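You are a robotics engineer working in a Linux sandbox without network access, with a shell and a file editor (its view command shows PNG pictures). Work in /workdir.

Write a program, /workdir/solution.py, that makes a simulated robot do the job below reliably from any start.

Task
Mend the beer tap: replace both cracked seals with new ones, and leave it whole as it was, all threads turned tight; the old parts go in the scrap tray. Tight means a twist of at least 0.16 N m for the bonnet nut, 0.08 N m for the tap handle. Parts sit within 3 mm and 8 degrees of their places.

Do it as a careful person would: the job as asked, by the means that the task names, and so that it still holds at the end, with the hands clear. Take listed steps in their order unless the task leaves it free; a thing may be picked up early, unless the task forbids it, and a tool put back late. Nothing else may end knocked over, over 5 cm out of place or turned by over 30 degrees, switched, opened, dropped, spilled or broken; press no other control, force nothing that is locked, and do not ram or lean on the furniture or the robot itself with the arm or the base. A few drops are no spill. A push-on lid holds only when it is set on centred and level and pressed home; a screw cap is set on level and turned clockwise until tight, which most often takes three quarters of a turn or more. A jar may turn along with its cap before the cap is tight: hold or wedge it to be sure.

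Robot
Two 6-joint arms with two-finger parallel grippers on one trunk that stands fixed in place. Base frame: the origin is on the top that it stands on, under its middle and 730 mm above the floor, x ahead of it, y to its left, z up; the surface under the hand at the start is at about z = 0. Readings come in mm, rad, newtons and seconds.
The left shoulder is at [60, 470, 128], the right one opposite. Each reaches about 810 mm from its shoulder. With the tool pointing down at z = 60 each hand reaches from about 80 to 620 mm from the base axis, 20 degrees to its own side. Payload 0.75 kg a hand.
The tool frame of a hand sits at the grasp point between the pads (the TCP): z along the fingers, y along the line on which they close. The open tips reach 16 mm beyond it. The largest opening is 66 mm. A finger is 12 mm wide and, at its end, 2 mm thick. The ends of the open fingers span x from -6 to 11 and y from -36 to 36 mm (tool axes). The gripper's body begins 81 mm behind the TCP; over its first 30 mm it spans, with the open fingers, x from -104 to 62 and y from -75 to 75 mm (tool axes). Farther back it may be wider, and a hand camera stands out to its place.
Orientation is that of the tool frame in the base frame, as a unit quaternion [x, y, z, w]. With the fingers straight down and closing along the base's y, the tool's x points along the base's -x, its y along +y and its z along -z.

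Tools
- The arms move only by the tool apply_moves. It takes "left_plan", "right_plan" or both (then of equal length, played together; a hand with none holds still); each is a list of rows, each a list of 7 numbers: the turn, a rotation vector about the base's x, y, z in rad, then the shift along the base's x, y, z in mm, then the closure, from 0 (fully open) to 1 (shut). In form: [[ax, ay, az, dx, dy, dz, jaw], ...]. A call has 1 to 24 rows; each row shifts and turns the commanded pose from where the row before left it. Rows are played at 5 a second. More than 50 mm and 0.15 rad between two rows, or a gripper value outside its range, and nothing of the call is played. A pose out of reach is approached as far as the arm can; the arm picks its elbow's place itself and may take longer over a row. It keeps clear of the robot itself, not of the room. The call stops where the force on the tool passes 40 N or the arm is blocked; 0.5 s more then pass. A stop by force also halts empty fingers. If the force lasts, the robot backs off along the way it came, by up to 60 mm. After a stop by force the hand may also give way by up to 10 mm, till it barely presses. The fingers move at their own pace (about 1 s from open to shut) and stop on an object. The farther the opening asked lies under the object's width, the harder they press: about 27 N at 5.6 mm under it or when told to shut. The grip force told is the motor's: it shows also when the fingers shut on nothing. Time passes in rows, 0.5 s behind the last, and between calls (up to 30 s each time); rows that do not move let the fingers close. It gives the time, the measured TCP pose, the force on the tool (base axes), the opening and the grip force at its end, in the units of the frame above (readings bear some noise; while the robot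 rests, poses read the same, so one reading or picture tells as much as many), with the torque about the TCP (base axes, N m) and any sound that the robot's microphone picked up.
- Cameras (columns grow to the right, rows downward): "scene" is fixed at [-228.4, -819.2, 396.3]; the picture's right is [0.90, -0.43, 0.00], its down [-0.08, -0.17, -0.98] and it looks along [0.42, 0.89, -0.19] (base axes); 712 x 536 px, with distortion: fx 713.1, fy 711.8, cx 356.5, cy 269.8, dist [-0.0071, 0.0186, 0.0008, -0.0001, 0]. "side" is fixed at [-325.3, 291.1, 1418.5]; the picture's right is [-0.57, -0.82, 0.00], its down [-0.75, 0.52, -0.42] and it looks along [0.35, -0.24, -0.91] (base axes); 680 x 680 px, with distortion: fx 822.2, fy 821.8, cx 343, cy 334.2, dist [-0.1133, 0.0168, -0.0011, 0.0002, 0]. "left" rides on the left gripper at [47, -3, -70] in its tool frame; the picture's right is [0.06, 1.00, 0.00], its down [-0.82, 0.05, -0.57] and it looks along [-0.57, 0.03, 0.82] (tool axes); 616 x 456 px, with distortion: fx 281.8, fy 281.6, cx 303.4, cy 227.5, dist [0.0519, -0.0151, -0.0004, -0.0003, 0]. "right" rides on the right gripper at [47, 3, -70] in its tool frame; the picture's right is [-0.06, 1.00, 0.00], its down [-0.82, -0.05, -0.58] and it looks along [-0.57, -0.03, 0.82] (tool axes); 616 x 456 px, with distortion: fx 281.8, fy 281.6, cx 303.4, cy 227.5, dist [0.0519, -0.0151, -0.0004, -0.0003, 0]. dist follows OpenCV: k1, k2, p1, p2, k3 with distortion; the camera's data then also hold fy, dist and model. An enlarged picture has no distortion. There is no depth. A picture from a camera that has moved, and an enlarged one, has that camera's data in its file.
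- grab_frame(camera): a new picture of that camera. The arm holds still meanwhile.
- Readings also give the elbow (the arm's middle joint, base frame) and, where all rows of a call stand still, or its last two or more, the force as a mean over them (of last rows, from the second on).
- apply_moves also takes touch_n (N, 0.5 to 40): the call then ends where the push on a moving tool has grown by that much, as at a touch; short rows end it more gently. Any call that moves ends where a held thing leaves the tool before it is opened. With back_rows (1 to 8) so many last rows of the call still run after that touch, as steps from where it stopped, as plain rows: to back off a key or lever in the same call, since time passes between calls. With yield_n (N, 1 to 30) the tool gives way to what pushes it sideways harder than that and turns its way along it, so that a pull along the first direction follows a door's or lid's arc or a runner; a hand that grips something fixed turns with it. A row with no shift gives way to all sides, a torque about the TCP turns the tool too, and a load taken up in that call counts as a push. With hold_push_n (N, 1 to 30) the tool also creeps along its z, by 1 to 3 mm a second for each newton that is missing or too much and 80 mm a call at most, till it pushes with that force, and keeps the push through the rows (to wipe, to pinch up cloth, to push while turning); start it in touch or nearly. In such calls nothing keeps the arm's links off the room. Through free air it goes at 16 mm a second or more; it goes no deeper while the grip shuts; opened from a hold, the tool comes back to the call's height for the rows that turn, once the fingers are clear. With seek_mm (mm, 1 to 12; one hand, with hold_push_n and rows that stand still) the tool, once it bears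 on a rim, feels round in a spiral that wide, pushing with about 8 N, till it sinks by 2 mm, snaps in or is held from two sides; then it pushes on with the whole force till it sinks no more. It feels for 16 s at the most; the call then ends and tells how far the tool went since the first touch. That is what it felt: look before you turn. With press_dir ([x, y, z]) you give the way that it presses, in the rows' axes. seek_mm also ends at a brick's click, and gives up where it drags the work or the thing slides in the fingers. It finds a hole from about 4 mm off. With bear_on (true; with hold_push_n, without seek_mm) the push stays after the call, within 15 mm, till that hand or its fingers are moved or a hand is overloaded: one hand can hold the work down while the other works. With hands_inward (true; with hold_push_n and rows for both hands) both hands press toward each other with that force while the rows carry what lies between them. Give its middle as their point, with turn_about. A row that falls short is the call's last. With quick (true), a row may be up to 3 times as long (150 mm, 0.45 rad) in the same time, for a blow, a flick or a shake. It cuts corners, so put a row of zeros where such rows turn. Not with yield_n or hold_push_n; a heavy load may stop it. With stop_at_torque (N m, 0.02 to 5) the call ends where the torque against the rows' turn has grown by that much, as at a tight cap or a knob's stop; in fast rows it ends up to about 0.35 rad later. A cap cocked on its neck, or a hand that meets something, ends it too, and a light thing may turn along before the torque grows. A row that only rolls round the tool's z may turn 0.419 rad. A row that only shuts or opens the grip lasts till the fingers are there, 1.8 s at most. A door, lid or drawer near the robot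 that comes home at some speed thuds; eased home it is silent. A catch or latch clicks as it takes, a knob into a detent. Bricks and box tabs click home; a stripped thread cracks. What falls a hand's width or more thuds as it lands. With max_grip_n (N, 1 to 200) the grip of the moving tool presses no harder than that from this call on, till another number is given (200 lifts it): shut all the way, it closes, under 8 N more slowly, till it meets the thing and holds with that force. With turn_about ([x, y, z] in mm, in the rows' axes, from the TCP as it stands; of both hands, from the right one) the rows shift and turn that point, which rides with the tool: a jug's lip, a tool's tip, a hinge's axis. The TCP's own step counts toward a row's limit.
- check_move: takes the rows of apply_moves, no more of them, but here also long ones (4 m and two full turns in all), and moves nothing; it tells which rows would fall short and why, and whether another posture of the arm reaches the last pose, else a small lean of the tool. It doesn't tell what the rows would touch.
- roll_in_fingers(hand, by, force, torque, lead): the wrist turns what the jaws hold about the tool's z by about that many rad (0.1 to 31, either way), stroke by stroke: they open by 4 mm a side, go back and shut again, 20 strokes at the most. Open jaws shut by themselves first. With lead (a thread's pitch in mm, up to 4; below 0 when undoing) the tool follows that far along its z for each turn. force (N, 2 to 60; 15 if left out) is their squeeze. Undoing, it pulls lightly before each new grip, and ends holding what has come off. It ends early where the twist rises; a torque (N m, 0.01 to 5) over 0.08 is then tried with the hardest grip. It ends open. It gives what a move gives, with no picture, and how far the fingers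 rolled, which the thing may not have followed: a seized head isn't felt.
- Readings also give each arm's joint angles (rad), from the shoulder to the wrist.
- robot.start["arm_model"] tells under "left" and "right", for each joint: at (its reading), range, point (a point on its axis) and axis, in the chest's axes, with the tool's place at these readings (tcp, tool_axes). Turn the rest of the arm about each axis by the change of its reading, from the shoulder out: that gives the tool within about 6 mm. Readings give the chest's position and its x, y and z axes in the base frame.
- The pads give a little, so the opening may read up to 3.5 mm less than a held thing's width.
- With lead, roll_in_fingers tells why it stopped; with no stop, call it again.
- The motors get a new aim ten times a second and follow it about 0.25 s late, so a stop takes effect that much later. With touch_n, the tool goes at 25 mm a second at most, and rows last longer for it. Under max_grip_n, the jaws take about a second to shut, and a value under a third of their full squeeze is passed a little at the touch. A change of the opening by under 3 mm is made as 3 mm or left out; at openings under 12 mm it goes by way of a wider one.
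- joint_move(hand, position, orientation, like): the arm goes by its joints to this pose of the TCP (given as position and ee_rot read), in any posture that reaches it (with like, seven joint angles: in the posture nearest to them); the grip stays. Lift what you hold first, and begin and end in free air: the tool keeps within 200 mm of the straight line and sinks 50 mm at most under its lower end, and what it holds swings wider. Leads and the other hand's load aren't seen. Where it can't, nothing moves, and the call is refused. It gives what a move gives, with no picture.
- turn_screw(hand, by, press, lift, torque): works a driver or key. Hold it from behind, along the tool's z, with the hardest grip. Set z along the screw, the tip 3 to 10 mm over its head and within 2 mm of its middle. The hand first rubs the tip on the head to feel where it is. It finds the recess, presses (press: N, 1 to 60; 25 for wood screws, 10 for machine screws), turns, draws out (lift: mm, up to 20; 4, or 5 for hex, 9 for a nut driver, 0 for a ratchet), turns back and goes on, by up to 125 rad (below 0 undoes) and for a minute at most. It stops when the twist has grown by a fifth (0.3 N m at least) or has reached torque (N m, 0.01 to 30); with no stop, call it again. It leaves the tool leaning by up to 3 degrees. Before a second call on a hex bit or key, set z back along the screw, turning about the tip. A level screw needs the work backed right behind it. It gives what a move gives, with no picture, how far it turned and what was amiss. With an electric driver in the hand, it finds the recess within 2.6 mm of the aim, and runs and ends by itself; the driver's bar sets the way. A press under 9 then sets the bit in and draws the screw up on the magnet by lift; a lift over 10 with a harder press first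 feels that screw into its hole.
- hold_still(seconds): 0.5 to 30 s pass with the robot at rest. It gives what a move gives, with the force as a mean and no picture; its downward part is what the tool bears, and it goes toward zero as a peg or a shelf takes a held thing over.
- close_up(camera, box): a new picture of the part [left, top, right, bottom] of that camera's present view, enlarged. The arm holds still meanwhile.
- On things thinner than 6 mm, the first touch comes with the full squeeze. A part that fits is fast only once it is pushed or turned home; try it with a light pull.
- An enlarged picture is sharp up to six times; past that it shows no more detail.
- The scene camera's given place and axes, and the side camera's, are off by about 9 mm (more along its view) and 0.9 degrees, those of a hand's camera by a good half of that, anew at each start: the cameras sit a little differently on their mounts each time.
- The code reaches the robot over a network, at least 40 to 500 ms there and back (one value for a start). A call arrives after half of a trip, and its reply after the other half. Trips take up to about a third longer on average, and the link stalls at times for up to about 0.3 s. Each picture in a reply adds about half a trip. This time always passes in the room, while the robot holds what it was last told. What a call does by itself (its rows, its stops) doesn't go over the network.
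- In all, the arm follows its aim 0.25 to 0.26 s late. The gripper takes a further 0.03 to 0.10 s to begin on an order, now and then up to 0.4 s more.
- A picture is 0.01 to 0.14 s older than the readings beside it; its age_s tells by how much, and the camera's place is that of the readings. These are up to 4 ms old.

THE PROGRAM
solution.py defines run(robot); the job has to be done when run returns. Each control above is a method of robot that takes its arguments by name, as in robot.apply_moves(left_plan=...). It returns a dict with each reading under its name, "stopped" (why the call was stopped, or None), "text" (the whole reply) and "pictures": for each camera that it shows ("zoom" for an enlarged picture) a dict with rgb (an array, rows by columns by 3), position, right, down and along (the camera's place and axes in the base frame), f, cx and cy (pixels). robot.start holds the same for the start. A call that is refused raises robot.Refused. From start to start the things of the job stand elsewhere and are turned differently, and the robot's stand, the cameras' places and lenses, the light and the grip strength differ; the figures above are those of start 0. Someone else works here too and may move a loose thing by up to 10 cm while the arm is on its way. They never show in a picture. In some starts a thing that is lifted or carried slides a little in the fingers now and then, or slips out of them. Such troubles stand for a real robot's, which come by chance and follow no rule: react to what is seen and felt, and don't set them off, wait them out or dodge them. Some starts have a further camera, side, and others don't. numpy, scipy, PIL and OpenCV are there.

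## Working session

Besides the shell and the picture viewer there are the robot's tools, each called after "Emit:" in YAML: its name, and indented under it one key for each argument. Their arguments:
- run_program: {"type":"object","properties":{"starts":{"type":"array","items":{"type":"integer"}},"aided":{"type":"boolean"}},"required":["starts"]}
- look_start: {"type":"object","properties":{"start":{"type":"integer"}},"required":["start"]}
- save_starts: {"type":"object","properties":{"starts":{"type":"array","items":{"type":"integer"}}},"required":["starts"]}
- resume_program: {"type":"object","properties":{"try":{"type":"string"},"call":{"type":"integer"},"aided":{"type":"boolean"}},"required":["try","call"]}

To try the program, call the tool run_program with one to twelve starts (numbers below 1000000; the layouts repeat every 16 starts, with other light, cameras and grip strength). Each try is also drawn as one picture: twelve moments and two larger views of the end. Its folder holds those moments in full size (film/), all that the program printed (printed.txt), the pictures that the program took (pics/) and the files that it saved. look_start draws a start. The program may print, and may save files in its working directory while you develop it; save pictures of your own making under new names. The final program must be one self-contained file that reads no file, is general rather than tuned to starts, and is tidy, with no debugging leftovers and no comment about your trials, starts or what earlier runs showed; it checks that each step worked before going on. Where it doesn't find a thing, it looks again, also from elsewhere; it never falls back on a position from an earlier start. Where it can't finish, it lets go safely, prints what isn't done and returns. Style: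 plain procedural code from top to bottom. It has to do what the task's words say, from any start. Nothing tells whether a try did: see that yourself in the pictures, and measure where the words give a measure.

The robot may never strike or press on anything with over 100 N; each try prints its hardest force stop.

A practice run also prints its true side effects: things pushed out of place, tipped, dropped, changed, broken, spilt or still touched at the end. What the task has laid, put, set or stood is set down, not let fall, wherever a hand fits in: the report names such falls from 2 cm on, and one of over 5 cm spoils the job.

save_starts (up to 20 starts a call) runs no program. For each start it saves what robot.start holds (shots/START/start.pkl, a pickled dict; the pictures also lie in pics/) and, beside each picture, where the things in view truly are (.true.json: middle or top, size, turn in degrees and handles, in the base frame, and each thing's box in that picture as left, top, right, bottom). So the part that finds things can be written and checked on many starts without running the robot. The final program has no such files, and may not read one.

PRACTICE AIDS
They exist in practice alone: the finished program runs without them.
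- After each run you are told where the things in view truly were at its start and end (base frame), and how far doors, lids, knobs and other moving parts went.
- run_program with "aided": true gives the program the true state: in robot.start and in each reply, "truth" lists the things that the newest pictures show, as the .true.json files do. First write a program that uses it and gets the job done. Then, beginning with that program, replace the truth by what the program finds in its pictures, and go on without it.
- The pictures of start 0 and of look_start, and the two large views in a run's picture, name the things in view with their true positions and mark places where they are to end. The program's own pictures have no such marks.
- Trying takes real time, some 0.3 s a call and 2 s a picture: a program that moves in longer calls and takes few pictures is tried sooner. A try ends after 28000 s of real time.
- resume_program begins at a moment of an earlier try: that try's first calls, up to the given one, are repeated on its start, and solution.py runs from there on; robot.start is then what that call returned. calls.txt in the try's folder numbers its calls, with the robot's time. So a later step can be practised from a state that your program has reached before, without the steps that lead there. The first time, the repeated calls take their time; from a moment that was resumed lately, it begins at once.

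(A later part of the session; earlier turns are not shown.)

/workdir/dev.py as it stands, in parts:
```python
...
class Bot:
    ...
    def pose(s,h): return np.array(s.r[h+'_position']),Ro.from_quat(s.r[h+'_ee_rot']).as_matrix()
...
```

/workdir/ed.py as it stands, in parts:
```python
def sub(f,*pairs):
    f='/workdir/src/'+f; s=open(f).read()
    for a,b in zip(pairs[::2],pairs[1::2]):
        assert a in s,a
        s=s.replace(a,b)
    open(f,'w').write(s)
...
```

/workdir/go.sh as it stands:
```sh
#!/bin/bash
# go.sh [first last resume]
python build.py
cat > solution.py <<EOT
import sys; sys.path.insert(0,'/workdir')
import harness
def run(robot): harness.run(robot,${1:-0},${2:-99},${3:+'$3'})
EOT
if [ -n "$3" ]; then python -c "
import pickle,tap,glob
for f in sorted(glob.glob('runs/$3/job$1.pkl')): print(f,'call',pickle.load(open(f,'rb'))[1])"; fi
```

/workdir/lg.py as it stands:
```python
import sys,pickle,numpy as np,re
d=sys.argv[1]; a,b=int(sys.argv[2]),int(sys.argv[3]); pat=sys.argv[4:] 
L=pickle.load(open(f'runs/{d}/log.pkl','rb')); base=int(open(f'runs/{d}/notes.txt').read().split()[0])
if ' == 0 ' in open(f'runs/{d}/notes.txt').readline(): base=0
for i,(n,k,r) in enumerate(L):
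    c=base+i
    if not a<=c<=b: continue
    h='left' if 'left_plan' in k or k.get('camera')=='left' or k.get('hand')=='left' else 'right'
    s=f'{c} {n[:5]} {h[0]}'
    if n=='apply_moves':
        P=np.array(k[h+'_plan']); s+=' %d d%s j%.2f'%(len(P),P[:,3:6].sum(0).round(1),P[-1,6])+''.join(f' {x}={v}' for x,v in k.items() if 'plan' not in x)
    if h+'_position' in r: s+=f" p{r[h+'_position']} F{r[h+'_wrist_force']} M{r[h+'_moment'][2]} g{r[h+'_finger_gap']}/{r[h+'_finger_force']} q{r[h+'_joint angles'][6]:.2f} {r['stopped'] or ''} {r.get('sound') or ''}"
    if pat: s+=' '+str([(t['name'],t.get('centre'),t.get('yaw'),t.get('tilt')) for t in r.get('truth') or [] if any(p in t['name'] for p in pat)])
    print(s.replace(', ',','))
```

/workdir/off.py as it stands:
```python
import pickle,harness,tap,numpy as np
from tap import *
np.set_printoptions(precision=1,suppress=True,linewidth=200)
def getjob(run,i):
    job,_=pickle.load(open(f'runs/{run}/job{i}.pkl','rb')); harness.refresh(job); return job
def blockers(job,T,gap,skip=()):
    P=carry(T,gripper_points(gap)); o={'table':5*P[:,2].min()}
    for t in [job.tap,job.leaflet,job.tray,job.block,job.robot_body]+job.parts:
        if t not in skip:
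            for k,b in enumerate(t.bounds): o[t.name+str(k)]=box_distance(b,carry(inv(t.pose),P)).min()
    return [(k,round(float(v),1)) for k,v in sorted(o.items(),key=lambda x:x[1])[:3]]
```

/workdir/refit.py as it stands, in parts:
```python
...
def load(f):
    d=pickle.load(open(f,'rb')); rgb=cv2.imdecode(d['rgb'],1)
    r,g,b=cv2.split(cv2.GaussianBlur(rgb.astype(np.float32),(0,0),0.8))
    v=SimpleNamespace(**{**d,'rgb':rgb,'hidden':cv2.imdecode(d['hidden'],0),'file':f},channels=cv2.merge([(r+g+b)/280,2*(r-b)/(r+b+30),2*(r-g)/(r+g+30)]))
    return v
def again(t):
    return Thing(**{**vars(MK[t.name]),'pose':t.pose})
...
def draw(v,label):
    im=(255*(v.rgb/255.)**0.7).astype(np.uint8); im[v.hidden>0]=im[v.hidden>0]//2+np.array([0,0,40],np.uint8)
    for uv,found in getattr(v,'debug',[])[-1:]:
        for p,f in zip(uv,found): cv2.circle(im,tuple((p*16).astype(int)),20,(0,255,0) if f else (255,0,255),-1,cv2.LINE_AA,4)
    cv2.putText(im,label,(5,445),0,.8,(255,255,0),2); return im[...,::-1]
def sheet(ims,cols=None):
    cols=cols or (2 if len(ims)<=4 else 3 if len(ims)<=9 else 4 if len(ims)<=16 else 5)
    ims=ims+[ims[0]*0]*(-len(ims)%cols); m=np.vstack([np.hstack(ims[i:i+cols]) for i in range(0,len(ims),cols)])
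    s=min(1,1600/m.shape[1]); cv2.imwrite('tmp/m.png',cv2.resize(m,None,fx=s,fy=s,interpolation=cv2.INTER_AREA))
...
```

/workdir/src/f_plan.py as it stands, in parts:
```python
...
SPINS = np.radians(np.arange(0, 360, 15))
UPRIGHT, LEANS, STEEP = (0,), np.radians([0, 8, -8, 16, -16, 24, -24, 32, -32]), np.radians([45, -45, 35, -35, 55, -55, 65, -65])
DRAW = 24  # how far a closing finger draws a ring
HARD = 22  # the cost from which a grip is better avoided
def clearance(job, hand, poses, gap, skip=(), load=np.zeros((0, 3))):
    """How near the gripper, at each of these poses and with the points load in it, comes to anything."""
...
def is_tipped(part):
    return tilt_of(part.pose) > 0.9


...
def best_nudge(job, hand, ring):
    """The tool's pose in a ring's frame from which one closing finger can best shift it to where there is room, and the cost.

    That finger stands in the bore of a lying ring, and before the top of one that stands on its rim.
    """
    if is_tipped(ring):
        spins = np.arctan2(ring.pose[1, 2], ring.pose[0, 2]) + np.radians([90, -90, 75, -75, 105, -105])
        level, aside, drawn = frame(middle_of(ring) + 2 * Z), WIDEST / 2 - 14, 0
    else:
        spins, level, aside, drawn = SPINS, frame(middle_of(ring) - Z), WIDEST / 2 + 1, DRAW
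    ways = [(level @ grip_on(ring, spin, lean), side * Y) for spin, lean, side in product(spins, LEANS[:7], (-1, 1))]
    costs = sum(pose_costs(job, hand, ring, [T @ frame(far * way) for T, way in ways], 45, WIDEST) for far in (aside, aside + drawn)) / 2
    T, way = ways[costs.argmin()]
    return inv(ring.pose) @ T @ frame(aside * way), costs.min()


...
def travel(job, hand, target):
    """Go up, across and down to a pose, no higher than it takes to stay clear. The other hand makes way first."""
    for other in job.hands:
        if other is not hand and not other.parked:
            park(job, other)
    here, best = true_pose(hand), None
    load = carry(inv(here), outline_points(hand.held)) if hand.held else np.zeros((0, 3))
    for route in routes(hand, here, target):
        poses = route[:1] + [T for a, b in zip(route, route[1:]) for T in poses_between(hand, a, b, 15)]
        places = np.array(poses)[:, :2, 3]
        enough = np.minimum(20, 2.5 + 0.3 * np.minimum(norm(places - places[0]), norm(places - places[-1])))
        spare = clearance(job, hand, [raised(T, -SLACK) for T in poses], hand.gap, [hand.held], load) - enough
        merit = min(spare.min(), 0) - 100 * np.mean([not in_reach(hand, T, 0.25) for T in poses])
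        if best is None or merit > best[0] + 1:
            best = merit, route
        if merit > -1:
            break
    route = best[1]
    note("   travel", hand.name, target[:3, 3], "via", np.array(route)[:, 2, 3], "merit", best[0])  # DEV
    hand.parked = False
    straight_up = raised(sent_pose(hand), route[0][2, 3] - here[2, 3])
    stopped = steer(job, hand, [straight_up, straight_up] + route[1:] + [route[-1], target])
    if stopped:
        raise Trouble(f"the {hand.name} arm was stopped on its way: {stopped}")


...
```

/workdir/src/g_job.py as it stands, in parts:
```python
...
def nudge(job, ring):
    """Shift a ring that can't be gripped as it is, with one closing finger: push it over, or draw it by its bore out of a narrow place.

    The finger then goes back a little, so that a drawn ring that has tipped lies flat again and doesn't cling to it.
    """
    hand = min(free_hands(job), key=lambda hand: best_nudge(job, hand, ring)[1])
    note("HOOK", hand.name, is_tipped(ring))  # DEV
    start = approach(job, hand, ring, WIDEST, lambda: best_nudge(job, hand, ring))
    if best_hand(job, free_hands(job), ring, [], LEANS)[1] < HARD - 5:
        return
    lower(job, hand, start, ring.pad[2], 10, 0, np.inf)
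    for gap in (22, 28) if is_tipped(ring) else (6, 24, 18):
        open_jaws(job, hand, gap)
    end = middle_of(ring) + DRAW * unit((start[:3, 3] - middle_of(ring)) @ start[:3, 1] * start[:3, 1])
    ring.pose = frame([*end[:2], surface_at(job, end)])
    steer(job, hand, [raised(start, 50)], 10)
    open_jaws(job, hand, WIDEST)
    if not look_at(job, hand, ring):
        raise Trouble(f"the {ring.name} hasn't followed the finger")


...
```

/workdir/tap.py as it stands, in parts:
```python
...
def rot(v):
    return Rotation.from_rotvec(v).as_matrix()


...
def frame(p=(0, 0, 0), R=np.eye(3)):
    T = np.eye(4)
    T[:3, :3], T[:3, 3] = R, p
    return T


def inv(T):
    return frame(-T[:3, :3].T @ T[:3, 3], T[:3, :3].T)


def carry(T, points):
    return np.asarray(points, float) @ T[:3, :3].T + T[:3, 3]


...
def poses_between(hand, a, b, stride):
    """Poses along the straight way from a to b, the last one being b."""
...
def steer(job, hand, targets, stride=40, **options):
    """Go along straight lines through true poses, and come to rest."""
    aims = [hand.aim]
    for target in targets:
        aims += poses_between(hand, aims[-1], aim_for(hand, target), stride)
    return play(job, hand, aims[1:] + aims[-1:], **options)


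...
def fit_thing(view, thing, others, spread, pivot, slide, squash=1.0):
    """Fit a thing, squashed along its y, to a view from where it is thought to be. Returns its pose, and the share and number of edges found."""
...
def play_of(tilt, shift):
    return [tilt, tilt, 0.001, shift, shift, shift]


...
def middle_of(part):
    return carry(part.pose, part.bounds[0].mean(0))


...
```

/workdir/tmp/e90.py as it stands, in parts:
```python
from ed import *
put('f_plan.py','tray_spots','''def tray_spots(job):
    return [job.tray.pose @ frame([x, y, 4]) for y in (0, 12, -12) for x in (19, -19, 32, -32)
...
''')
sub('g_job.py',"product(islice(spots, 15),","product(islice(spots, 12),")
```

View /workdir/tmp/m.png

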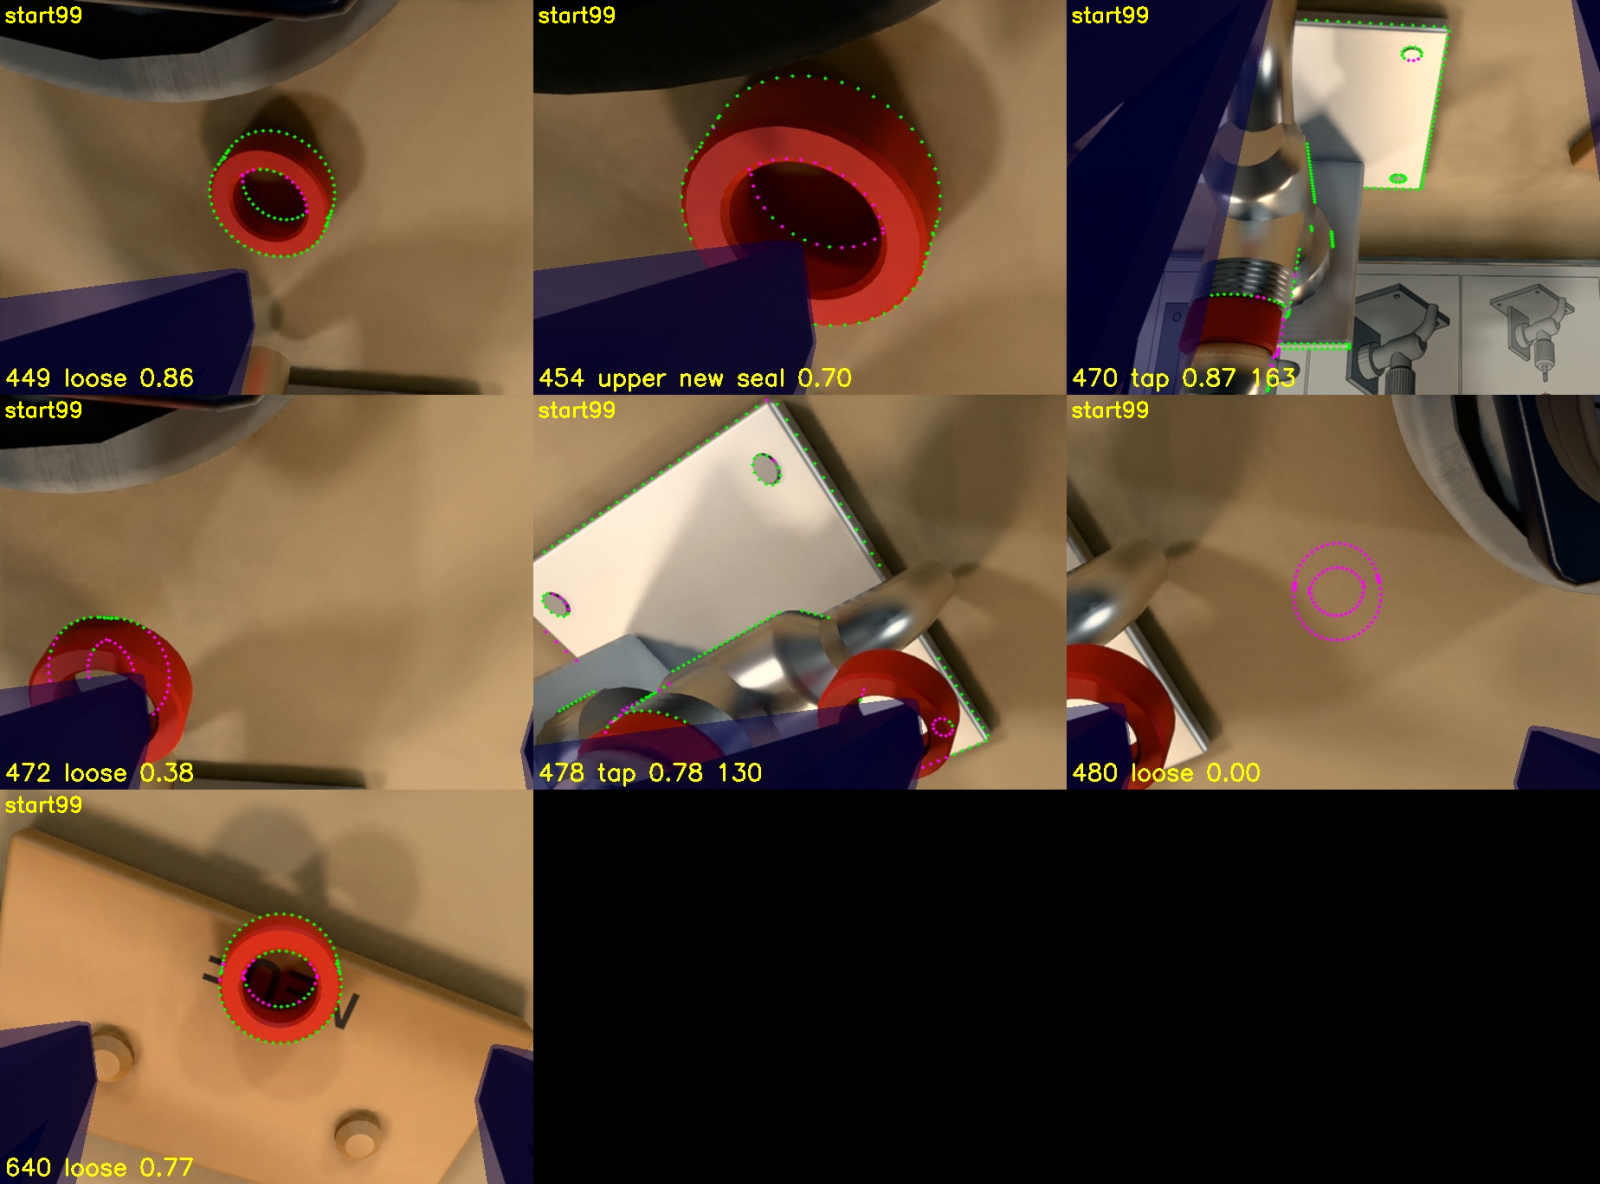

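```bash
cd /workdir && python lg.py 083_start99 458 469 seal | cut -c1-260; cat > tmp/c4.py <<'E'
import glob,re,numpy as np,pickle
for f in sorted(glob.glob('runs/0[678]*/notes.txt')):
    d=f.split('/')[1]; N=open(f).read().split('\n')
    if not any(' HOOK ' in l for l in N): continue
    base=0 if ' == 0 ' in N[0] else int(N[0].split()[0])
    L=pickle.load(open(f'runs/{d}/log.pkl','rb'))
    for i,l in enumerate(N):
        if ' HOOK ' in l:
            h=l.split()[2]; downs=[]; res=''
            for m in N[i+1:i+40]:
                if ' down ' in m: downs.append(m)
                elif downs and ('loose' in m or 'TROUBLE' in m): res=m; break
                elif 'TAKE' in m or 'TROUBLE' in m: break
            if not downs: print(d,l[:30],'no descent'); continue
            c=int(downs[-1].split()[0])-base; above=float(re.search(r'\[(.*?)\]',downs[-1])[1].split()[2])
            z=[L[k][2][h+'_position'][2]-L[c][2][h+'_position'][2]+above for k in range(c,c+4)]
            g=[m for m in N[i:i+8] if ' grip ' in m][0]
            print(d,c+base,h,np.round(z,1),[L[k][2][h+'_finger_gap'] for k in range(c+1,c+4)],' '.join(g.split()[2:]),'|',' '.join(res.split()[1:10]))
E
python tmp/c4.py
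```

```text
458 apply l 9 d[ 0.4 -0.  -0.7] j0.00 p[89.7,48.0,36.1] F[-0.1,-1.1,4.5] M0.03 g66.0/0.0 q1.61   [('new seal',[175.0,-1.0,93.0],114.0,0),('new seal',[81.0,6.0,5.0],-64.0,0)]
459 apply l 2 d[ 0.2 -0.1 -2.9] j0.00 p[90.6,48.7,30.8] F[-0.1,5.5,1.9] M-0.08 g66.0/0.1 q1.61   [('new seal',[175.0,-1.0,93.0],114.0,0),('new seal',[81.0,6.0,5.0],-64.0,0)]
460 apply l 2 d[ 0.   0.  -1.5] j0.00 p[90.4,49.4,30.4] F[-0.3,8.1,1.2] M-0.16 g66.0/0.0 q1.61   [('new seal',[175.0,-1.0,93.0],114.0,0),('new seal',[81.0,6.0,5.0],-64.0,0)]
461 apply l 2 d[ 0.   0.  -1.5] j0.00 p[90.4,49.7,29.6] F[-0.7,4.6,2.8] M-0.04 g66.0/0.1 q1.61   [('new seal',[175.0,-1.0,93.0],114.0,0),('new seal',[81.0,6.0,5.0],-64.0,0)]
462 apply l 2 d[ 0.   0.  -1.5] j0.00 p[90.3,49.4,27.9] F[0.3,3.4,3.4] M0.03 g66.0/0.0 q1.62   [('new seal',[175.0,-1.0,93.0],114.0,0),('new seal',[81.0,6.0,5.0],-64.0,0)]
463 apply l 2 d[ 0.   0.  -1.5] j0.00 p[90.4,49.1,26.5] F[0.3,2.8,4.3] M-0.02 g66.0/0.0 q1.62   [('new seal',[175.0,-1.0,93.0],114.0,0),('new seal',[81.0,6.0,5.0],-64.0,0)]
464 apply l 2 d[0. 0. 0.] j0.91 max_grip_n=200 p[90.7,47.4,26.0] F[0.4,-4.3,4.1] M0.0 g6.2/3.5 q1.62   [('new seal',[175.0,-1.0,93.0],114.0,0),('new seal',[81.0,31.0,5.0],-46.0,1)]
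465 apply l 2 d[0. 0. 0.] j0.64 max_grip_n=200 p[91.1,47.5,25.9] F[0.7,1.9,2.1] M0.01 g24.4/0.1 q1.62   [('new seal',[175.0,-1.0,93.0],114.0,0),('new seal',[81.0,22.0,5.0],-46.0,0)]
466 apply l 2 d[0. 0. 0.] j0.73 max_grip_n=200 p[90.9,47.6,25.9] F[-0.2,1.9,1.6] M-0.04 g18.4/0.5 q1.62   [('new seal',[175.0,-1.0,93.0],114.0,0),('new seal',[81.0,25.0,5.0],-46.0,0)]
467 apply l 6 d[ 0.   0.  49.6] j0.73 p[91.6,52.7,62.9] F[0.5,-1.5,-7.6] M-0.08 g18.4/0.0 q1.60   [('new seal',[175.0,-1.0,93.0],114.0,0),('new seal',[82.0,31.0,42.0],-45.0,1)]
468 apply l 2 d[0. 0. 0.] j0.00 max_grip_n=200 p[91.2,51.8,65.1] F[-0.8,-9.1,-3.1] M0.05 g66.0/0.2 q1.59   [('new seal',[175.0,-1.0,93.0],114.0,0),('new seal',[82.0,6.0,43.0],-46.0,1)]
469 hold_ r p[218.9,-358.3,201.1] F[0.8,0.0,-0.2] M-0.01 g37.2/0.0 q0.60   [('new seal',[175.0,-1.0,93.0],114.0,0),('new seal',[82.0,6.0,43.0],-46.0,1)]
061_start3 509 left [-0.5 -2.5 -2.7 36. ] [12.5, 16.8, 16.8] 10.78 [0.0 -8.0 0.0 -0.0] | loose upper new seal 0.93 [83.6 45.2 1.8] 3
066_start19 465 HOOK left no descent
066_start19 474 HOOK left no descent
066_start19 484 HOOK left no descent
066_start19 494 HOOK left no descent
066_start19 504 HOOK left no descent
066_start19 514 HOOK left no descent
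067_start19 419 HOOK left no descent
067_start19 461 left [ 0.6 -2.  -2.9 36. ] [12.2, 17.2, 17.2] 10.41 [0.0 -8.0 0.0 0.0] | loose upper new seal 0.83 [89.7 21.4 0.3] 2
067_start19 469 HOOK left no descent
067_start19 495 HOOK left no descent
067_start19 505 HOOK left no descent
067_start19 515 HOOK left no descent
067_start19 525 HOOK left no descent
067_start35 464 left [-1.4 -3.5 -3.7 35.4] [12.1, 17.1, 17.1] 10.92 [-0.0 -8.0 0.0 0.0] | loose upper new seal 0.93 [80.8 44.7 -0.5] 0
068_start19 536 left [ 0.6 -0.5 -0.7 35. ] [11.8, 16.8, 16.8] 7.33 [0.0 -0.0 0.0 -180.0] | loose upper new seal 0.90 [85.2 46.0 0.0] 5
068_start41 426 HOOK left no descent
068_start51 450 left [-0.6  0.6 -0.1 36.7] [12.2, 17.1, 17.1] 8.88 [-0.0 -8.0 0.0 0.0] | loose upper new seal 0.60 [98.3 0.2 13.6] 95
077_start79 430 left [ 0.9 -2.6 -3.7 -4. ] [5.9, 24.2, 17.9] 4.43 [-0.0 -0.0 0.0 45.0] | loose upper new seal 0.81 [132.5 98.0 5.5] 29
077_start81 443 left [-0.6 -0.1  0.3  0.1] [6.7, 6.9, 23.9] 9.25 [-0.0 24.0 0.0 0.0] | loose upper new seal 0.98 [233.4 -27.3 11.6] 88
077_start83 419 HOOK left no descent
077_start83 448 left [-0.1 -1.2 -1.2 -1.3] [6.0, 24.0, 18.0] 7.15 [-0.0 -0.0 0.0 -180.0] | loose upper new seal 0.94 [84.1 43.9 -0.3] 1
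078_start81 399 HOOK left False no descent
078_start85 510 right [-0.4 -1.6 -1.8 39.5] [21.4, 27.5, 27.5] 3.46 [-0.0 -0.0 0.0 226.0] | loose lower new seal 0.90 [215.0 -146.4 9.1] 41
083_start115 451 left [ 0.2 -0.6 -0.7 -0.8] [6.9, 23.7, 17.9] 7.89 [0.0 0.0 -0.0 -180.0] | loose upper new seal 0.53 [64.7 9.3 11.3] 31
083_start115 458 HOOK left False no descent
083_start115 485 left [-1.1 -1.1 -1.7 -1.8] [6.9, 23.9, 17.9] 6.38 [-11.3 -11.3 0.0 -225.0] | loose upper new seal 0.81 [111.3 57.1 -0.7] 6
083_start99 463 left [ 0.2 -0.3 -0.4 -0.4] [6.2, 24.4, 18.4] 6.91 [0.0 -8.0 0.0 0.0] | loose upper new seal 0.38 [104.8 8.7 7.2] 30
```

```bash
cd /workdir && cat > tmp/e91.py <<'E'
from ed import *
sub('f_plan.py','''    if is_tipped(ring):
        spins = np.arctan2(ring.pose[1, 2], ring.pose[0, 2]) + np.radians([90, -90, 75, -75, 105, -105])
        level, aside, drawn = frame(middle_of(ring) + 2 * Z), WIDEST / 2 - 14, 0
    else:
        spins, level, aside, drawn = SPINS, frame(middle_of(ring) - Z), WIDEST / 2 + 1, DRAW
    ways = [(level @ grip_on''','''    if is_tipped(ring):
        spins = np.arctan2(ring.pose[1, 2], ring.pose[0, 2]) + np.radians([90, -90, 75, -75, 105, -105])
        aside, drawn = WIDEST / 2 - 14, 0
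    else:
        spins, aside, drawn = SPINS, WIDEST / 2 + 1, DRAW
    ways = [(frame(middle_of(ring) + 2 * Z) @ grip_on''',
'''    That finger stands in the bore of a lying ring, and before the top of one that stands on its rim.''',
'''    That finger stands in the bore of a lying ring, not so deep that it wedges, and before the top of one that stands on its rim.''',
'''    stopped = steer(job, hand, [straight_up, straight_up] + route[1:] + [route[-1], target])
''','''    cramped = clearance(job, hand, [target], hand.gap, [hand.held], load)[0] < 15
    way_down = [route[-1]] * (3 if cramped else 1) + poses_between(hand, route[-1], target, 8 if cramped else 40)
    stopped = steer(job, hand, [straight_up, straight_up] + route[1:] + way_down)
''')
E
./py tmp/e91.py && sed -n '/^def best_nudge/,/^def best_goal/p' src/f_plan.py; ./go.sh 9 10 '083_start*' | grep 'start99\|start115\|start113'
```

```text
def best_nudge(job, hand, ring):
    """The tool's pose in a ring's frame from which one closing finger can best shift it to where there is room, and the cost.

    That finger stands in the bore of a lying ring, not so deep that it wedges, and before the top of one that stands on its rim.
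    """
    if is_tipped(ring):
        spins = np.arctan2(ring.pose[1, 2], ring.pose[0, 2]) + np.radians([90, -90, 75, -75, 105, -105])
        aside, drawn = WIDEST / 2 - 14, 0
    else:
        spins, aside, drawn = SPINS, WIDEST / 2 + 1, DRAW
    ways = [(frame(middle_of(ring) + 2 * Z) @ grip_on(ring, spin, lean), side * Y) for spin, lean, side in product(spins, LEANS[:7], (-1, 1))]
    costs = sum(pose_costs(job, hand, ring, [T @ frame(far * way) for T, way in ways], 45, WIDEST) for far in (aside, aside + drawn)) / 2
    T, way = ways[costs.argmin()]
    return inv(ring.pose) @ T @ frame(aside * way), costs.min()


def best_goal(job, hand, goals):
runs/083_start113/job9.pkl call 420
runs/083_start115/job9.pkl call 433
runs/083_start99/job9.pkl call 443
```

```bash
cd /workdir && cat src/e_see.py | sed -n 1,215p
```

```text
# ---------------------------------------------------------------- seeing
TABLE_COLOUR = np.array([165, 135, 95])


def cover(view, points, margin, hidden=1):
    """Mark the part of a view that these points span as hidden, or as not hidden."""
    hull = cv2.convexHull(pixels(view, points).astype(np.int32))
    cv2.fillConvexPoly(view.hidden, hull, hidden)
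    cv2.polylines(view.hidden, [hull], True, hidden, int(2 * margin * view.f / 100) + 1)


def cover_fingers(view, hand):
    for side in (-1, 1):
        cover(view, carry(true_pose(hand), finger_points(hand.gap, side)), 0.5)


def table_colour(rgb):
    """The commonest warm hue in the part of a hand's picture that its fingers leave free."""
    colours = cv2.GaussianBlur(rgb, (0, 0), 2)[:len(rgb) // 3:3, ::3].reshape(-1, 3) + 1.0
    hues = np.log(colours[:, :2] / colours[:, 2:])
    hue = np.median(hues[(hues[:, 0] > 0.25) & (hues[:, 0] < 1.1) & (colours[:, 0] > 50)], 0)
    return np.median(colours[norm(hues - hue) < 0.15], 0)


def take_view(job, hand, points=None, margin=12):
    """A picture from a hand's camera, enlarged around some points. Its channels are brightness, warmth and redness."""
    take_readings(job, job.robot.hold_still(seconds=0.5))
    middle, half = hand.size / 2, hand.size / 2
    if points is not None:
        uv = pixels(SimpleNamespace(pose=true_pose(hand) @ hand.mount, f=hand.f, centre=hand.centre), points)
        low, high = np.clip(uv.min(0) - margin, 0, hand.size), np.clip(uv.max(0) + margin, 0, hand.size)
        half = half * np.clip(np.max((high - low) / hand.size), 0.2, 1)
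        middle = np.clip((low + high) / 2, half, hand.size - half)
    pic = job.robot.close_up(camera=hand.name, box=[int(v) for v in (*(middle - half), *(middle + half))])["pictures"]["zoom"]
    return as_view(hand, pic)


def as_view(hand, pic):
    if hand.mount is None:
        u, _, vt = np.linalg.svd(np.column_stack([pic["right"], pic["down"], pic["along"]]))
        hand.mount = inv(hand.read) @ frame(pic["position"], u @ vt)
        hand.gains = TABLE_COLOUR / table_colour(pic["rgb"])
    r, g, b = cv2.split(cv2.GaussianBlur((pic["rgb"] * hand.gains).astype(np.float32), (0, 0), 0.8))
    view = SimpleNamespace(pose=true_pose(hand) @ hand.mount, f=pic["f"], centre=np.array([pic["cx"], pic["cy"]]),
                           channels=cv2.merge([(r + g + b) / 280, 2 * (r - b) / (r + b + 30), 2 * (r - g) / (r + g + 30)]),
                           hidden=np.zeros(r.shape, np.uint8), hand=hand, read=hand.read)
    cover_fingers(view, hand)
    view.rgb = np.clip(pic["rgb"] * hand.gains, 0, 255).astype(np.uint8)  # DEV
    return view


def calibrate_camera(job, hand):
    """Find how the camera truly sits on its hand, from the open fingers in its picture. Tells whether they were made out."""
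    view, tool = take_view(job, hand), true_pose(hand)
    view.hidden[:] = 0
    edges = finger_edges(hand.gap)
    starts = [T for farther in (-16, -8, 0, 8, 16) for T in slide_edges(view, frame(farther * view.pose[:3, 2]) @ tool, edges, 16)]
    fits = [fit_edges(view, T, edges, tool, [0.008] * 3 + [6] * 3, hand.mount[:3, 3], (16, 10, 6, 4, 2, 1.5, 1.5)) for T in starts]
    T, share, _ = max(fits, key=lambda fit: fit[1])
    note("   camera", share, (inv(tool) @ T)[:3, 3])  # DEV
    if share < 0.85:
        return False
    hand.mount = inv(T) @ view.pose
    return True


def is_placed(thing):
    return thing.pose is not NOWHERE


def outline_points(thing):
    return carry(thing.pose, np.vstack([corners(box) for box in thing.bounds]))


def shaded(view, things):
    """The same view with these things hidden."""
    view = SimpleNamespace(**{**vars(view), "hidden": view.hidden.copy()})
    for thing in filter(is_placed, things):
        for box in thing.bounds:
            cover(view, carry(thing.pose, corners(box)), 1.5)
    return view


def assembly(pose, parts):
    """The tap as one thing with these parts in their seats."""
    tap = make_tap(pose)
    return make("tap", pose, tap.lathes + [(part.lathes[0][0], frame(part.seat * Z)) for part in parts], tap.blocks, tap.lines)


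def fit_thing(view, thing, others, spread, pivot, slide, squash=1.0):
    """Fit a thing, squashed along its y, to a view from where it is thought to be. Returns its pose, and the share and number of edges found."""
    view.call = thing, [Thing(**vars(o)) for o in others], spread, pivot, slide, squash  # DEV
    moved, shape = Thing(**vars(thing)), np.where(np.arange(10) == 1, squash, 1)
    edges = seen_edges(view, moved, others) * shape
    if len(edges) < 15:
        return thing.pose, 0.0, 0
    fits = []
    for start in slide_edges(view, thing.pose, edges, slide)[:1 if slide < 5 else 3]:
        moved.pose = fit_edges(view, start, edges, thing.pose, spread, pivot, (20, 12, 8, 5)[slide < 10:])[0]
        fits.append(fit_edges(view, moved.pose, seen_edges(view, moved, others) * shape, thing.pose, spread, pivot, (5, 3, 2, 1.5)))
        if fits[-1][1] > 0.75:
            break
    else:
        fits.append(fit_edges(view, thing.pose, edges, thing.pose, spread, pivot, (5, 3, 2, 1.5)))
    best = max(fits, key=lambda fit: fit[1]); fit_edges(view, best[0], seen_edges(view, Thing(**{**vars(thing), "pose": best[0]}), others) * shape, best[0], play_of(1e-4, 1e-3), pivot, (1.5,))  # DEV
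    return max(fits, key=lambda fit: fit[1])


def correct_by_tap(job, view, loose=1.0):
    """Learn from the tap in a view where that camera, and so its hand, truly is. Tells whether the tap was seen."""
    tcp = (inv(job.tap.pose) @ view.pose @ inv(view.hand.mount))[:3, 3]
    T, share, count = fit_thing(view, assembly(job.tap.pose, job.fitted), [part for part in job.parts if part not in job.fitted],
                                loose * np.array([0.015] * 3 + [3] * 3), tcp, 8 * loose)
    keep(view, "tap %.2f %d" % (share, count), assembly(job.tap.pose, job.fitted), T, [p.name for p in job.fitted])  # DEV
    note("   tap", view.hand.name, round(share, 2), count, carry(job.tap.pose @ inv(T), carry(job.tap.pose, tcp)) - carry(job.tap.pose, tcp), np.degrees(rotvec(job.tap.pose[:3, :3] @ T[:3, :3].T)))  # DEV
    if share < (0.65 if count > 130 else 0.7) or count < 60:
        return False
    adopt(view, job.tap.pose @ inv(T) @ view.pose)
    return True


def sight_tap(job, hand):
    """Correct a hand's pose by the tap, if its camera has enough of the tap before it."""
    tap = assembly(job.tap.pose, job.fitted)
    blind = SimpleNamespace(pose=true_pose(hand) @ hand.mount, f=hand.f, centre=hand.centre, hidden=np.zeros(hand.size[::-1], np.uint8))
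    cover_fingers(blind, hand)
    points = carry(tap.pose, seen_edges(blind, tap)[:, :3])
    points = points[in_view(blind, pixels(blind, points))]
    if len(points) < 100:
        return False
    view = take_view(job, hand, points)
    return correct_by_tap(job, view) or correct_by_tap(job, view, 3)


def fit_part(job, view, part, start, spread, squash=1.0):
    """Fit a part that lies within about spread of the pose start. Returns its pose and the share of its edges that were found."""
    others = [job.tap] + [other for other in job.parts if other is not part]
    T, share, count = fit_thing(view, Thing(**{**vars(part), "pose": start}), others, spread, part.hold * Z, 2.5 * max(spread), squash)
    return T, share * (count >= 20)


def play_of(tilt, shift):
    return [tilt, tilt, 0.001, shift, shift, shift]


def sight_part(job, hand, part, spread):
    """Take a close look at a part where it is thought to be, and correct its pose. Tells whether it is there."""
    view = take_view(job, hand, outline_points(part), 8 + 6 * max(spread))
    T, share = fit_part(job, view, part, part.pose, spread)
    keep(view, "%s %.2f" % (part.name, share), part, T)  # DEV
    note("   part", part.name, round(share, 2), T[:3, 3] - part.pose[:3, 3], np.degrees(turn_between(part.pose[:3, 2], T[:3, 2])))  # DEV
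    if share < part.least_share:
        return False
    part.pose = T
    return True


def sight_askew(job, hand, part):
    """Tell whether a part is on the tap, straight or askew to any side, and correct its pose. In doubt, only a new seal counts as askew."""
    seat = raised(job.tap.pose, part.seat)
    view = take_view(job, hand, carry(seat, corners(part.bounds[0])), 24)
    starts = [seat] + [seat @ on_table(0, 0, yaw) @ part.askew for yaw in np.arange(8) * np.pi / 4]
    fits = [fit_part(job, view, part, start, play_of(0.02, 1)) for start in starts]
    part.pose = max(fits, key=lambda fit: fit[1] + (0.3 if part in job.new else -1) * tilt_of(fit[0]))[0]
    share = max(share for _, share in fits)
    fit_part(job, view, part, part.pose, play_of(0.01, 0.2)); keep(view, "askew %.2f" % share, part, part.pose)  # DEV
    note("   askew", part.name, np.array([f[1] for f in fits]) * 100, part.pose[:3, 3] - seat[:3, 3], np.degrees(tilt_of(part.pose)))  # DEV
    return share > part.least_share


def clasp(hand, part):
    """Note that the hand now holds this part. The pads have drawn it into the plane between them."""
    P = inv(true_pose(hand)) @ part.pose
    R = rot(turn_between(P[:3, 2], P[:3, 2] * [1, 0, 1])) @ P[:3, :3]
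    hand.held, hand.grip = part, inv(frame(carry(P, part.hold * Z) * [1, 0, 1], R) @ frame(-part.hold * Z))


def likely_holds(view, part, pose):
    """The poses, slid and swivelled in the xz plane of this one, at which a part's edges best match a view."""
    shifts = np.array(list(product(range(-9, 10), [0], range(-12, 13))))
    hold, found = frame(part.hold * Z), []
    for swivel in np.arange(-12, 13) * 0.05:
        T = pose @ hold @ frame(R=rot(swivel * Y)) @ inv(hold)
        edges = carry_edges(T, seen_edges(view, Thing(**{**vars(part), "pose": T})))
        uv = pixels(view, edges[:, :3] + (shifts @ T[:3, :3].T)[:, None])
        scores = edge_scores(view, uv, place_edges(view, edges)[1], edges[:, 9], view.f / 250) - 0.003 * norm(shifts)
        found.append((scores.max(), T @ frame(shifts[scores.argmax()])))
    return [T for _, T in sorted(found, key=lambda match: -match[0])[:6]]


def fit_held(job, view, part, pose):
    squashes = (0.88, 0.84, 0.92, 0.96, 1) if part.soft else (1,)
    fits = [fit_part(job, view, part, pose, [0.015, 0.05, 0.001, 3, 0.6, 3], squash) for squash in squashes]
    if max(share for _, share in fits) < 0.8:
        fits += [fit_part(job, view, part, start, [0.015, 0.04, 0.001, 1.2, 0.6, 1.2], squash)
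                 for start in likely_holds(view, part, pose) for squash in squashes]
    T, share = max(fits, key=lambda fit: fit[1])  # DEV
    fit_part(job, view, part, T, play_of(0.01, 0.2), squashes[int(np.argmax([f[1] for f in fits])) % len(squashes)]); keep(view, "held %.2f" % share, part, T); view.n = len(fits)  # DEV
    return max(fits, key=lambda fit: fit[1])


def sight_held(job, hand, margin):
    """Correct how the held part sits in the fingers, which let it slide and swivel only along their faces. Tells whether it was seen."""
    part = hand.held
    view = take_view(job, hand, outline_points(part), margin)
    if part is job.lever:
        cover(view, carry(true_pose(hand), corners(np.array([[-8, -3.3, -22], [6, 3.3, 0]]))), 0, 0)
    spin = frame(R=rot(np.arctan2(-hand.grip[0, 1], hand.grip[1, 1]) * Z))
    T, share = fit_held(job, view, part, part.pose @ spin)
    if share > 0.55:
        part.pose = T @ inv(spin)
        hand.grip = inv(part.pose) @ true_pose(hand)
    note("   in hand", round(share, 2), view.n, inv(hand.grip)[:3, 3], np.degrees(turn_between(-Z, inv(hand.grip)[:3, 2])))  # DEV
    return share > 0.55
```

```bash
cd /workdir && cat refit.py | head -40; cat devlog.py | head -70
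```

```text
"""refit.py 'glob of view files' name  -> refit with the present models, contact sheet"""
import sys,glob,pickle,cv2,numpy as np,tap
from tap import *
np.set_printoptions(precision=2,suppress=True,linewidth=200)
def fresh():
    class R:
        start={'pictures':{h:{'f':1,'cx':1,'cy':1,'rgb':np.zeros((1,1,3))} for h in('left','right')}}
    tr,sw=tap.take_readings,tap.swing_to; tap.take_readings=tap.swing_to=lambda *a:None
    j=tap.begin(R); tap.take_readings,tap.swing_to=tr,sw
    return {t.name:t for t in j.parts+[j.tap,j.tray,j.block]}
MK=fresh()
def load(f):
    d=pickle.load(open(f,'rb')); rgb=cv2.imdecode(d['rgb'],1)
    r,g,b=cv2.split(cv2.GaussianBlur(rgb.astype(np.float32),(0,0),0.8))
    v=SimpleNamespace(**{**d,'rgb':rgb,'hidden':cv2.imdecode(d['hidden'],0),'file':f},channels=cv2.merge([(r+g+b)/280,2*(r-b)/(r+b+30),2*(r-g)/(r+g+30)]))
    return v
def again(t):
    return Thing(**{**vars(MK[t.name]),'pose':t.pose})
def rebuilt(v):
    thing,others,spread,pivot,slide,*sq=v.call
    if thing.name=='tap':
        parts=[]
        parts=[MK[name] for name in v.extra]
        t=assembly(thing.pose,parts)
    else: t=again(thing)
    return t,[again(o) for o in others],spread,pivot,slide,*sq
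def draw(v,label):
    im=(255*(v.rgb/255.)**0.7).astype(np.uint8); im[v.hidden>0]=im[v.hidden>0]//2+np.array([0,0,40],np.uint8)
    for uv,found in getattr(v,'debug',[])[-1:]:
        for p,f in zip(uv,found): cv2.circle(im,tuple((p*16).astype(int)),20,(0,255,0) if f else (255,0,255),-1,cv2.LINE_AA,4)
    cv2.putText(im,label,(5,445),0,.8,(255,255,0),2); return im[...,::-1]
def sheet(ims,cols=None):
    cols=cols or (2 if len(ims)<=4 else 3 if len(ims)<=9 else 4 if len(ims)<=16 else 5)
    ims=ims+[ims[0]*0]*(-len(ims)%cols); m=np.vstack([np.hstack(ims[i:i+cols]) for i in range(0,len(ims),cols)])
    s=min(1,1600/m.shape[1]); cv2.imwrite('tmp/m.png',cv2.resize(m,None,fx=s,fy=s,interpolation=cv2.INTER_AREA))
def views(pat,name):
    for f in sorted(glob.glob(f'runs/{pat}.pkl')):
        d=pickle.load(open(f,'rb'))
        if name in d['name'] and d.get('call'): yield load(f)
if __name__=='__main__':
import numpy as np, cv2, pickle
LINES=[]; IMS=[]; ROBOT=[None]; ON=[False]
def fmt(x):
    if isinstance(x,np.ndarray): return '['+' '.join(('%.1f'%v) for v in x.ravel())+']'
    if isinstance(x,float): return '%.2f'%x
    return str(x)
def ncalls(): return ROBOT[0].base+len(ROBOT[0].log)-1 if ROBOT[0] else 0
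def note(*a): LINES.append('%d '%ncalls()+' '.join(map(fmt,a)))
def keep(v,label,thing=None,T=None,extra=None):
    if not ON[0]: return
    pickle.dump(dict(rgb=cv2.imencode('.png',v.rgb)[1],hidden=cv2.imencode('.png',v.hidden)[1],f=v.f,centre=v.centre,pose=v.pose,label=label,name=thing.name,prior=thing.pose,T=T,extra=extra,call=getattr(v,'call',None)),open('view_%04d_%d.pkl'%(ncalls(),len(IMS)),'wb'))
    im=v.rgb.copy(); im[v.hidden>0]=im[v.hidden>0]//2+np.array([0,0,40],np.uint8)
    for uv,found in getattr(v,'debug',[])[-1:]:
        for p,f in zip(uv,found): cv2.circle(im,tuple((p*16).astype(int)),24,(0,255,0) if f else (255,0,255),-1,cv2.LINE_AA,4)
    cv2.putText(im,'%d %s'%(ncalls(),label),(5,445),0,.9,(255,255,0),2)
    cv2.imwrite('fit_%04d_%d.jpg'%(ncalls(),len(IMS)),im[...,::-1]); IMS.append(label)
def flush(): open('notes.txt','w').write('\n'.join(LINES)+'\n')
def audit(job,hand):
    if not ON[0] or not hand.held: return
    tr=ROBOT[0].log[-1][2].get('truth'); part=hand.held
    if not tr or abs(part.pose[:2,3]-job.tap.pose[:2,3]).max()>10: return
    key={'lever':'tap lever'}.get(part.name,part.name.replace('upper ','').replace('lower ',''))
    import tap
    mid=tap.middle_of(part); C=[np.array(t['centre']) for t in tr if t['name']==key and 'centre' in t]
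    if not C: return
    c=min(C,key=lambda c:np.linalg.norm(c-mid)); t0=np.round(job.tap.pose[:3,3]/25)*25
    e=(mid-job.tap.pose[:3,3])-(c-t0)
    note('   ERR',part.name,e,'tool',tap.true_pose(hand)[:3,:3].T@e)
```

```bash
cd /workdir && cat > tmp/c5.py <<'E'
from refit import *
import off
ims=[]
for run,c,h in (('083_start99','0472','left'),('083_start99','0478','left'),('083_start115','0458','left'),('068_start51','0458','left')):
    fs=sorted(glob.glob(f'runs/{run}/view_{c}*.pkl'))
    if not fs: print(run,[f[-16:] for f in sorted(glob.glob(f'runs/{run}/view_04[5-6]*.pkl'))]); continue
    v=load(fs[0]); job=off.getjob(run,9); hand=job.hands[0]
    tool=v.pose@inv(hand.mount); ring=job.new[1]; best=[]
    for side in (-1,1):
      for z in (16,20,24):
        for lean in (0,-0.14,0.14):
          T=tool@frame([3,side*34,z],rot(lean*Y)@np.diag([-1.,1,-1]))
          ring.pose=T
          P,share,n=fit_thing(v,ring,[],play_of(0.1,4),4.5*Z,8)
          best.append((share,n,P))
    share,n,P=max(best,key=lambda b:b[0]*(b[1]>20)); ring.pose=P; fit_thing(v,ring,[],play_of(0.01,.2),4.5*Z,1)
    Q=inv(tool)@P
    print(run,c,share,n,'middle in tool',carry(Q,5*Z),'axis',Q[:3,2]); ims.append(draw(v,run+' '+c))
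sheet(ims)
E
./py tmp/c5.py
```

```text
083_start99 0472 0.9821428571428571 55 middle in tool [  3.3 -38.6  17.9] axis [-0.1  0.  -1. ]
083_start99 0478 0.9636363636363636 53 middle in tool [  3.2 -38.8  18.4] axis [-0.1  0.  -1. ]
083_start115 0458 1.0 58 middle in tool [ 2.9 38.6 17.7] axis [-0. -0. -1.]
068_start51 0458 0.5416666666666666 26 middle in tool [  3.3 -38.5  12.7] axis [ 0.  -0.1 -1. ]
```

View /workdir/tmp/m.png

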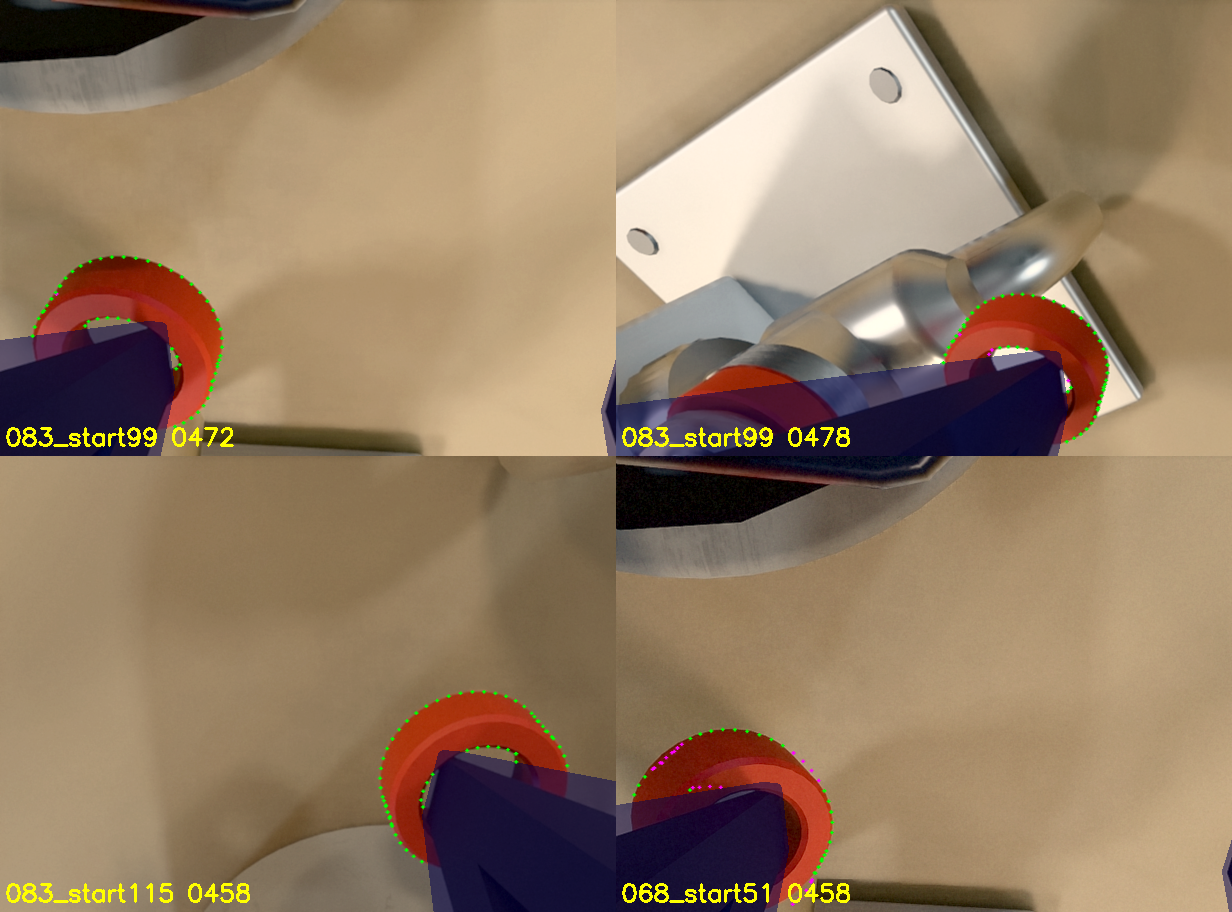

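```bash
cd /workdir && cat > tmp/e92.py <<'E'
from ed import *
sub('f_plan.py','''        aside, drawn = WIDEST / 2 - 14, 0
    else:
        spins, aside, drawn = SPINS, WIDEST / 2 + 1, DRAW
    ways = [(frame(middle_of(ring) + 2 * Z) @ grip_on''','''        level, aside, drawn = frame(middle_of(ring) + 2 * Z), WIDEST / 2 - 14, 0
    else:
        spins, level, aside, drawn = SPINS, frame(middle_of(ring) - Z), WIDEST / 2 + 1, DRAW
    ways = [(level @ grip_on''',
'''a lying ring, not so deep that it wedges, and before''','''a lying ring, and before''',"DRAW = 24 ","DRAW = 23 ")
sub('g_job.py',"(6, 24, 18)","(10, 26, 21)",
"""    The finger then goes back a little, so that a drawn ring that has tipped lies flat again and doesn't cling to it.""",
"""    The other finger stays off the ring, as a pinch would wedge it on. Going back a little lets a drawn ring that has tipped lie flat again.""")
E
./py tmp/e92.py && ./go.sh 9 10 '083_start*' >/dev/null; sed -n '/^def nudge/,/^def check_held/p' src/g_job.py
```

```text
def nudge(job, ring):
    """Shift a ring that can't be gripped as it is, with one closing finger: push it over, or draw it by its bore out of a narrow place.

    The other finger stays off the ring, as a pinch would wedge it on. Going back a little lets a drawn ring that has tipped lie flat again.
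    """
    hand = min(free_hands(job), key=lambda hand: best_nudge(job, hand, ring)[1])
    note("HOOK", hand.name, is_tipped(ring))  # DEV
    start = approach(job, hand, ring, WIDEST, lambda: best_nudge(job, hand, ring))
    if best_hand(job, free_hands(job), ring, [], LEANS)[1] < HARD - 5:
        return
    lower(job, hand, start, ring.pad[2], 10, 0, np.inf)
    for gap in (22, 28) if is_tipped(ring) else (10, 26, 21):
        open_jaws(job, hand, gap)
    end = middle_of(ring) + DRAW * unit((start[:3, 3] - middle_of(ring)) @ start[:3, 1] * start[:3, 1])
    ring.pose = frame([*end[:2], surface_at(job, end)])
    steer(job, hand, [raised(start, 50)], 10)
    open_jaws(job, hand, WIDEST)
    if not look_at(job, hand, ring):
        raise Trouble(f"the {ring.name} hasn't followed the finger")


def check_held(job, hand):
```

Emit:
resume_program:
  try: "runs/083_start99"
  call: 443
  aided: true

```text
start 99: the program ran to its end; ended at 931 s after 84 calls; force stops 0; side effects: none; picture: runs/084_start99/film.png
truly, at the start (base frame, mm): new seal middle [317.0, 185.0, 5.0], turned 43.0 degrees; tap lever middle [175.0, 0.0, 109.0], turned -90.0 degrees; new seal middle [81.0, 6.0, 5.0], turned -64.0 degrees; bonnet nut middle [175.0, 0.0, 103.0], turned -90.0 degrees; tap handle middle [175.0, 0.0, 175.0], turned -90.0 degrees; tap scrap top [175.0, -274.0, 4.0], turned -107.0 degrees; leaflet middle [469.0, 99.0, 133.0], turned -90.0 degrees; spares block middle [215.0, 199.0, 8.0], turned -106.0 degrees; scrap tray middle [175.0, -274.0, 13.0], turned -107.0 degrees
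truly, at the end (base frame, mm): new seal middle [175.0, -1.0, 93.0], turned 114.0 degrees; tap lever middle [175.0, 0.0, 109.0], turned -94.0 degrees; new seal middle [175.0, 1.0, 113.0], turned -33.0 degrees; bonnet nut middle [264.0, -121.0, 20.0], turned -123.0 degrees; tap handle middle [176.0, -120.0, 35.0], turned -175.0 degrees; cracked seal middle [171.0, -297.0, 9.0], turned -42.0 degrees; cracked seal middle [181.0, -262.0, 9.0], turned -94.0 degrees; tap scrap top [175.0, -274.0, 4.0], turned -107.0 degrees; scrap tray middle [175.0, -274.0, 13.0], turned -107.0 degrees; spares block middle [215.0, 199.0, 8.0], turned -106.0 degrees; leaflet middle [469.0, 99.0, 133.0], turned -90.0 degrees
resumed 083_start99 9 0.3
done 527
```

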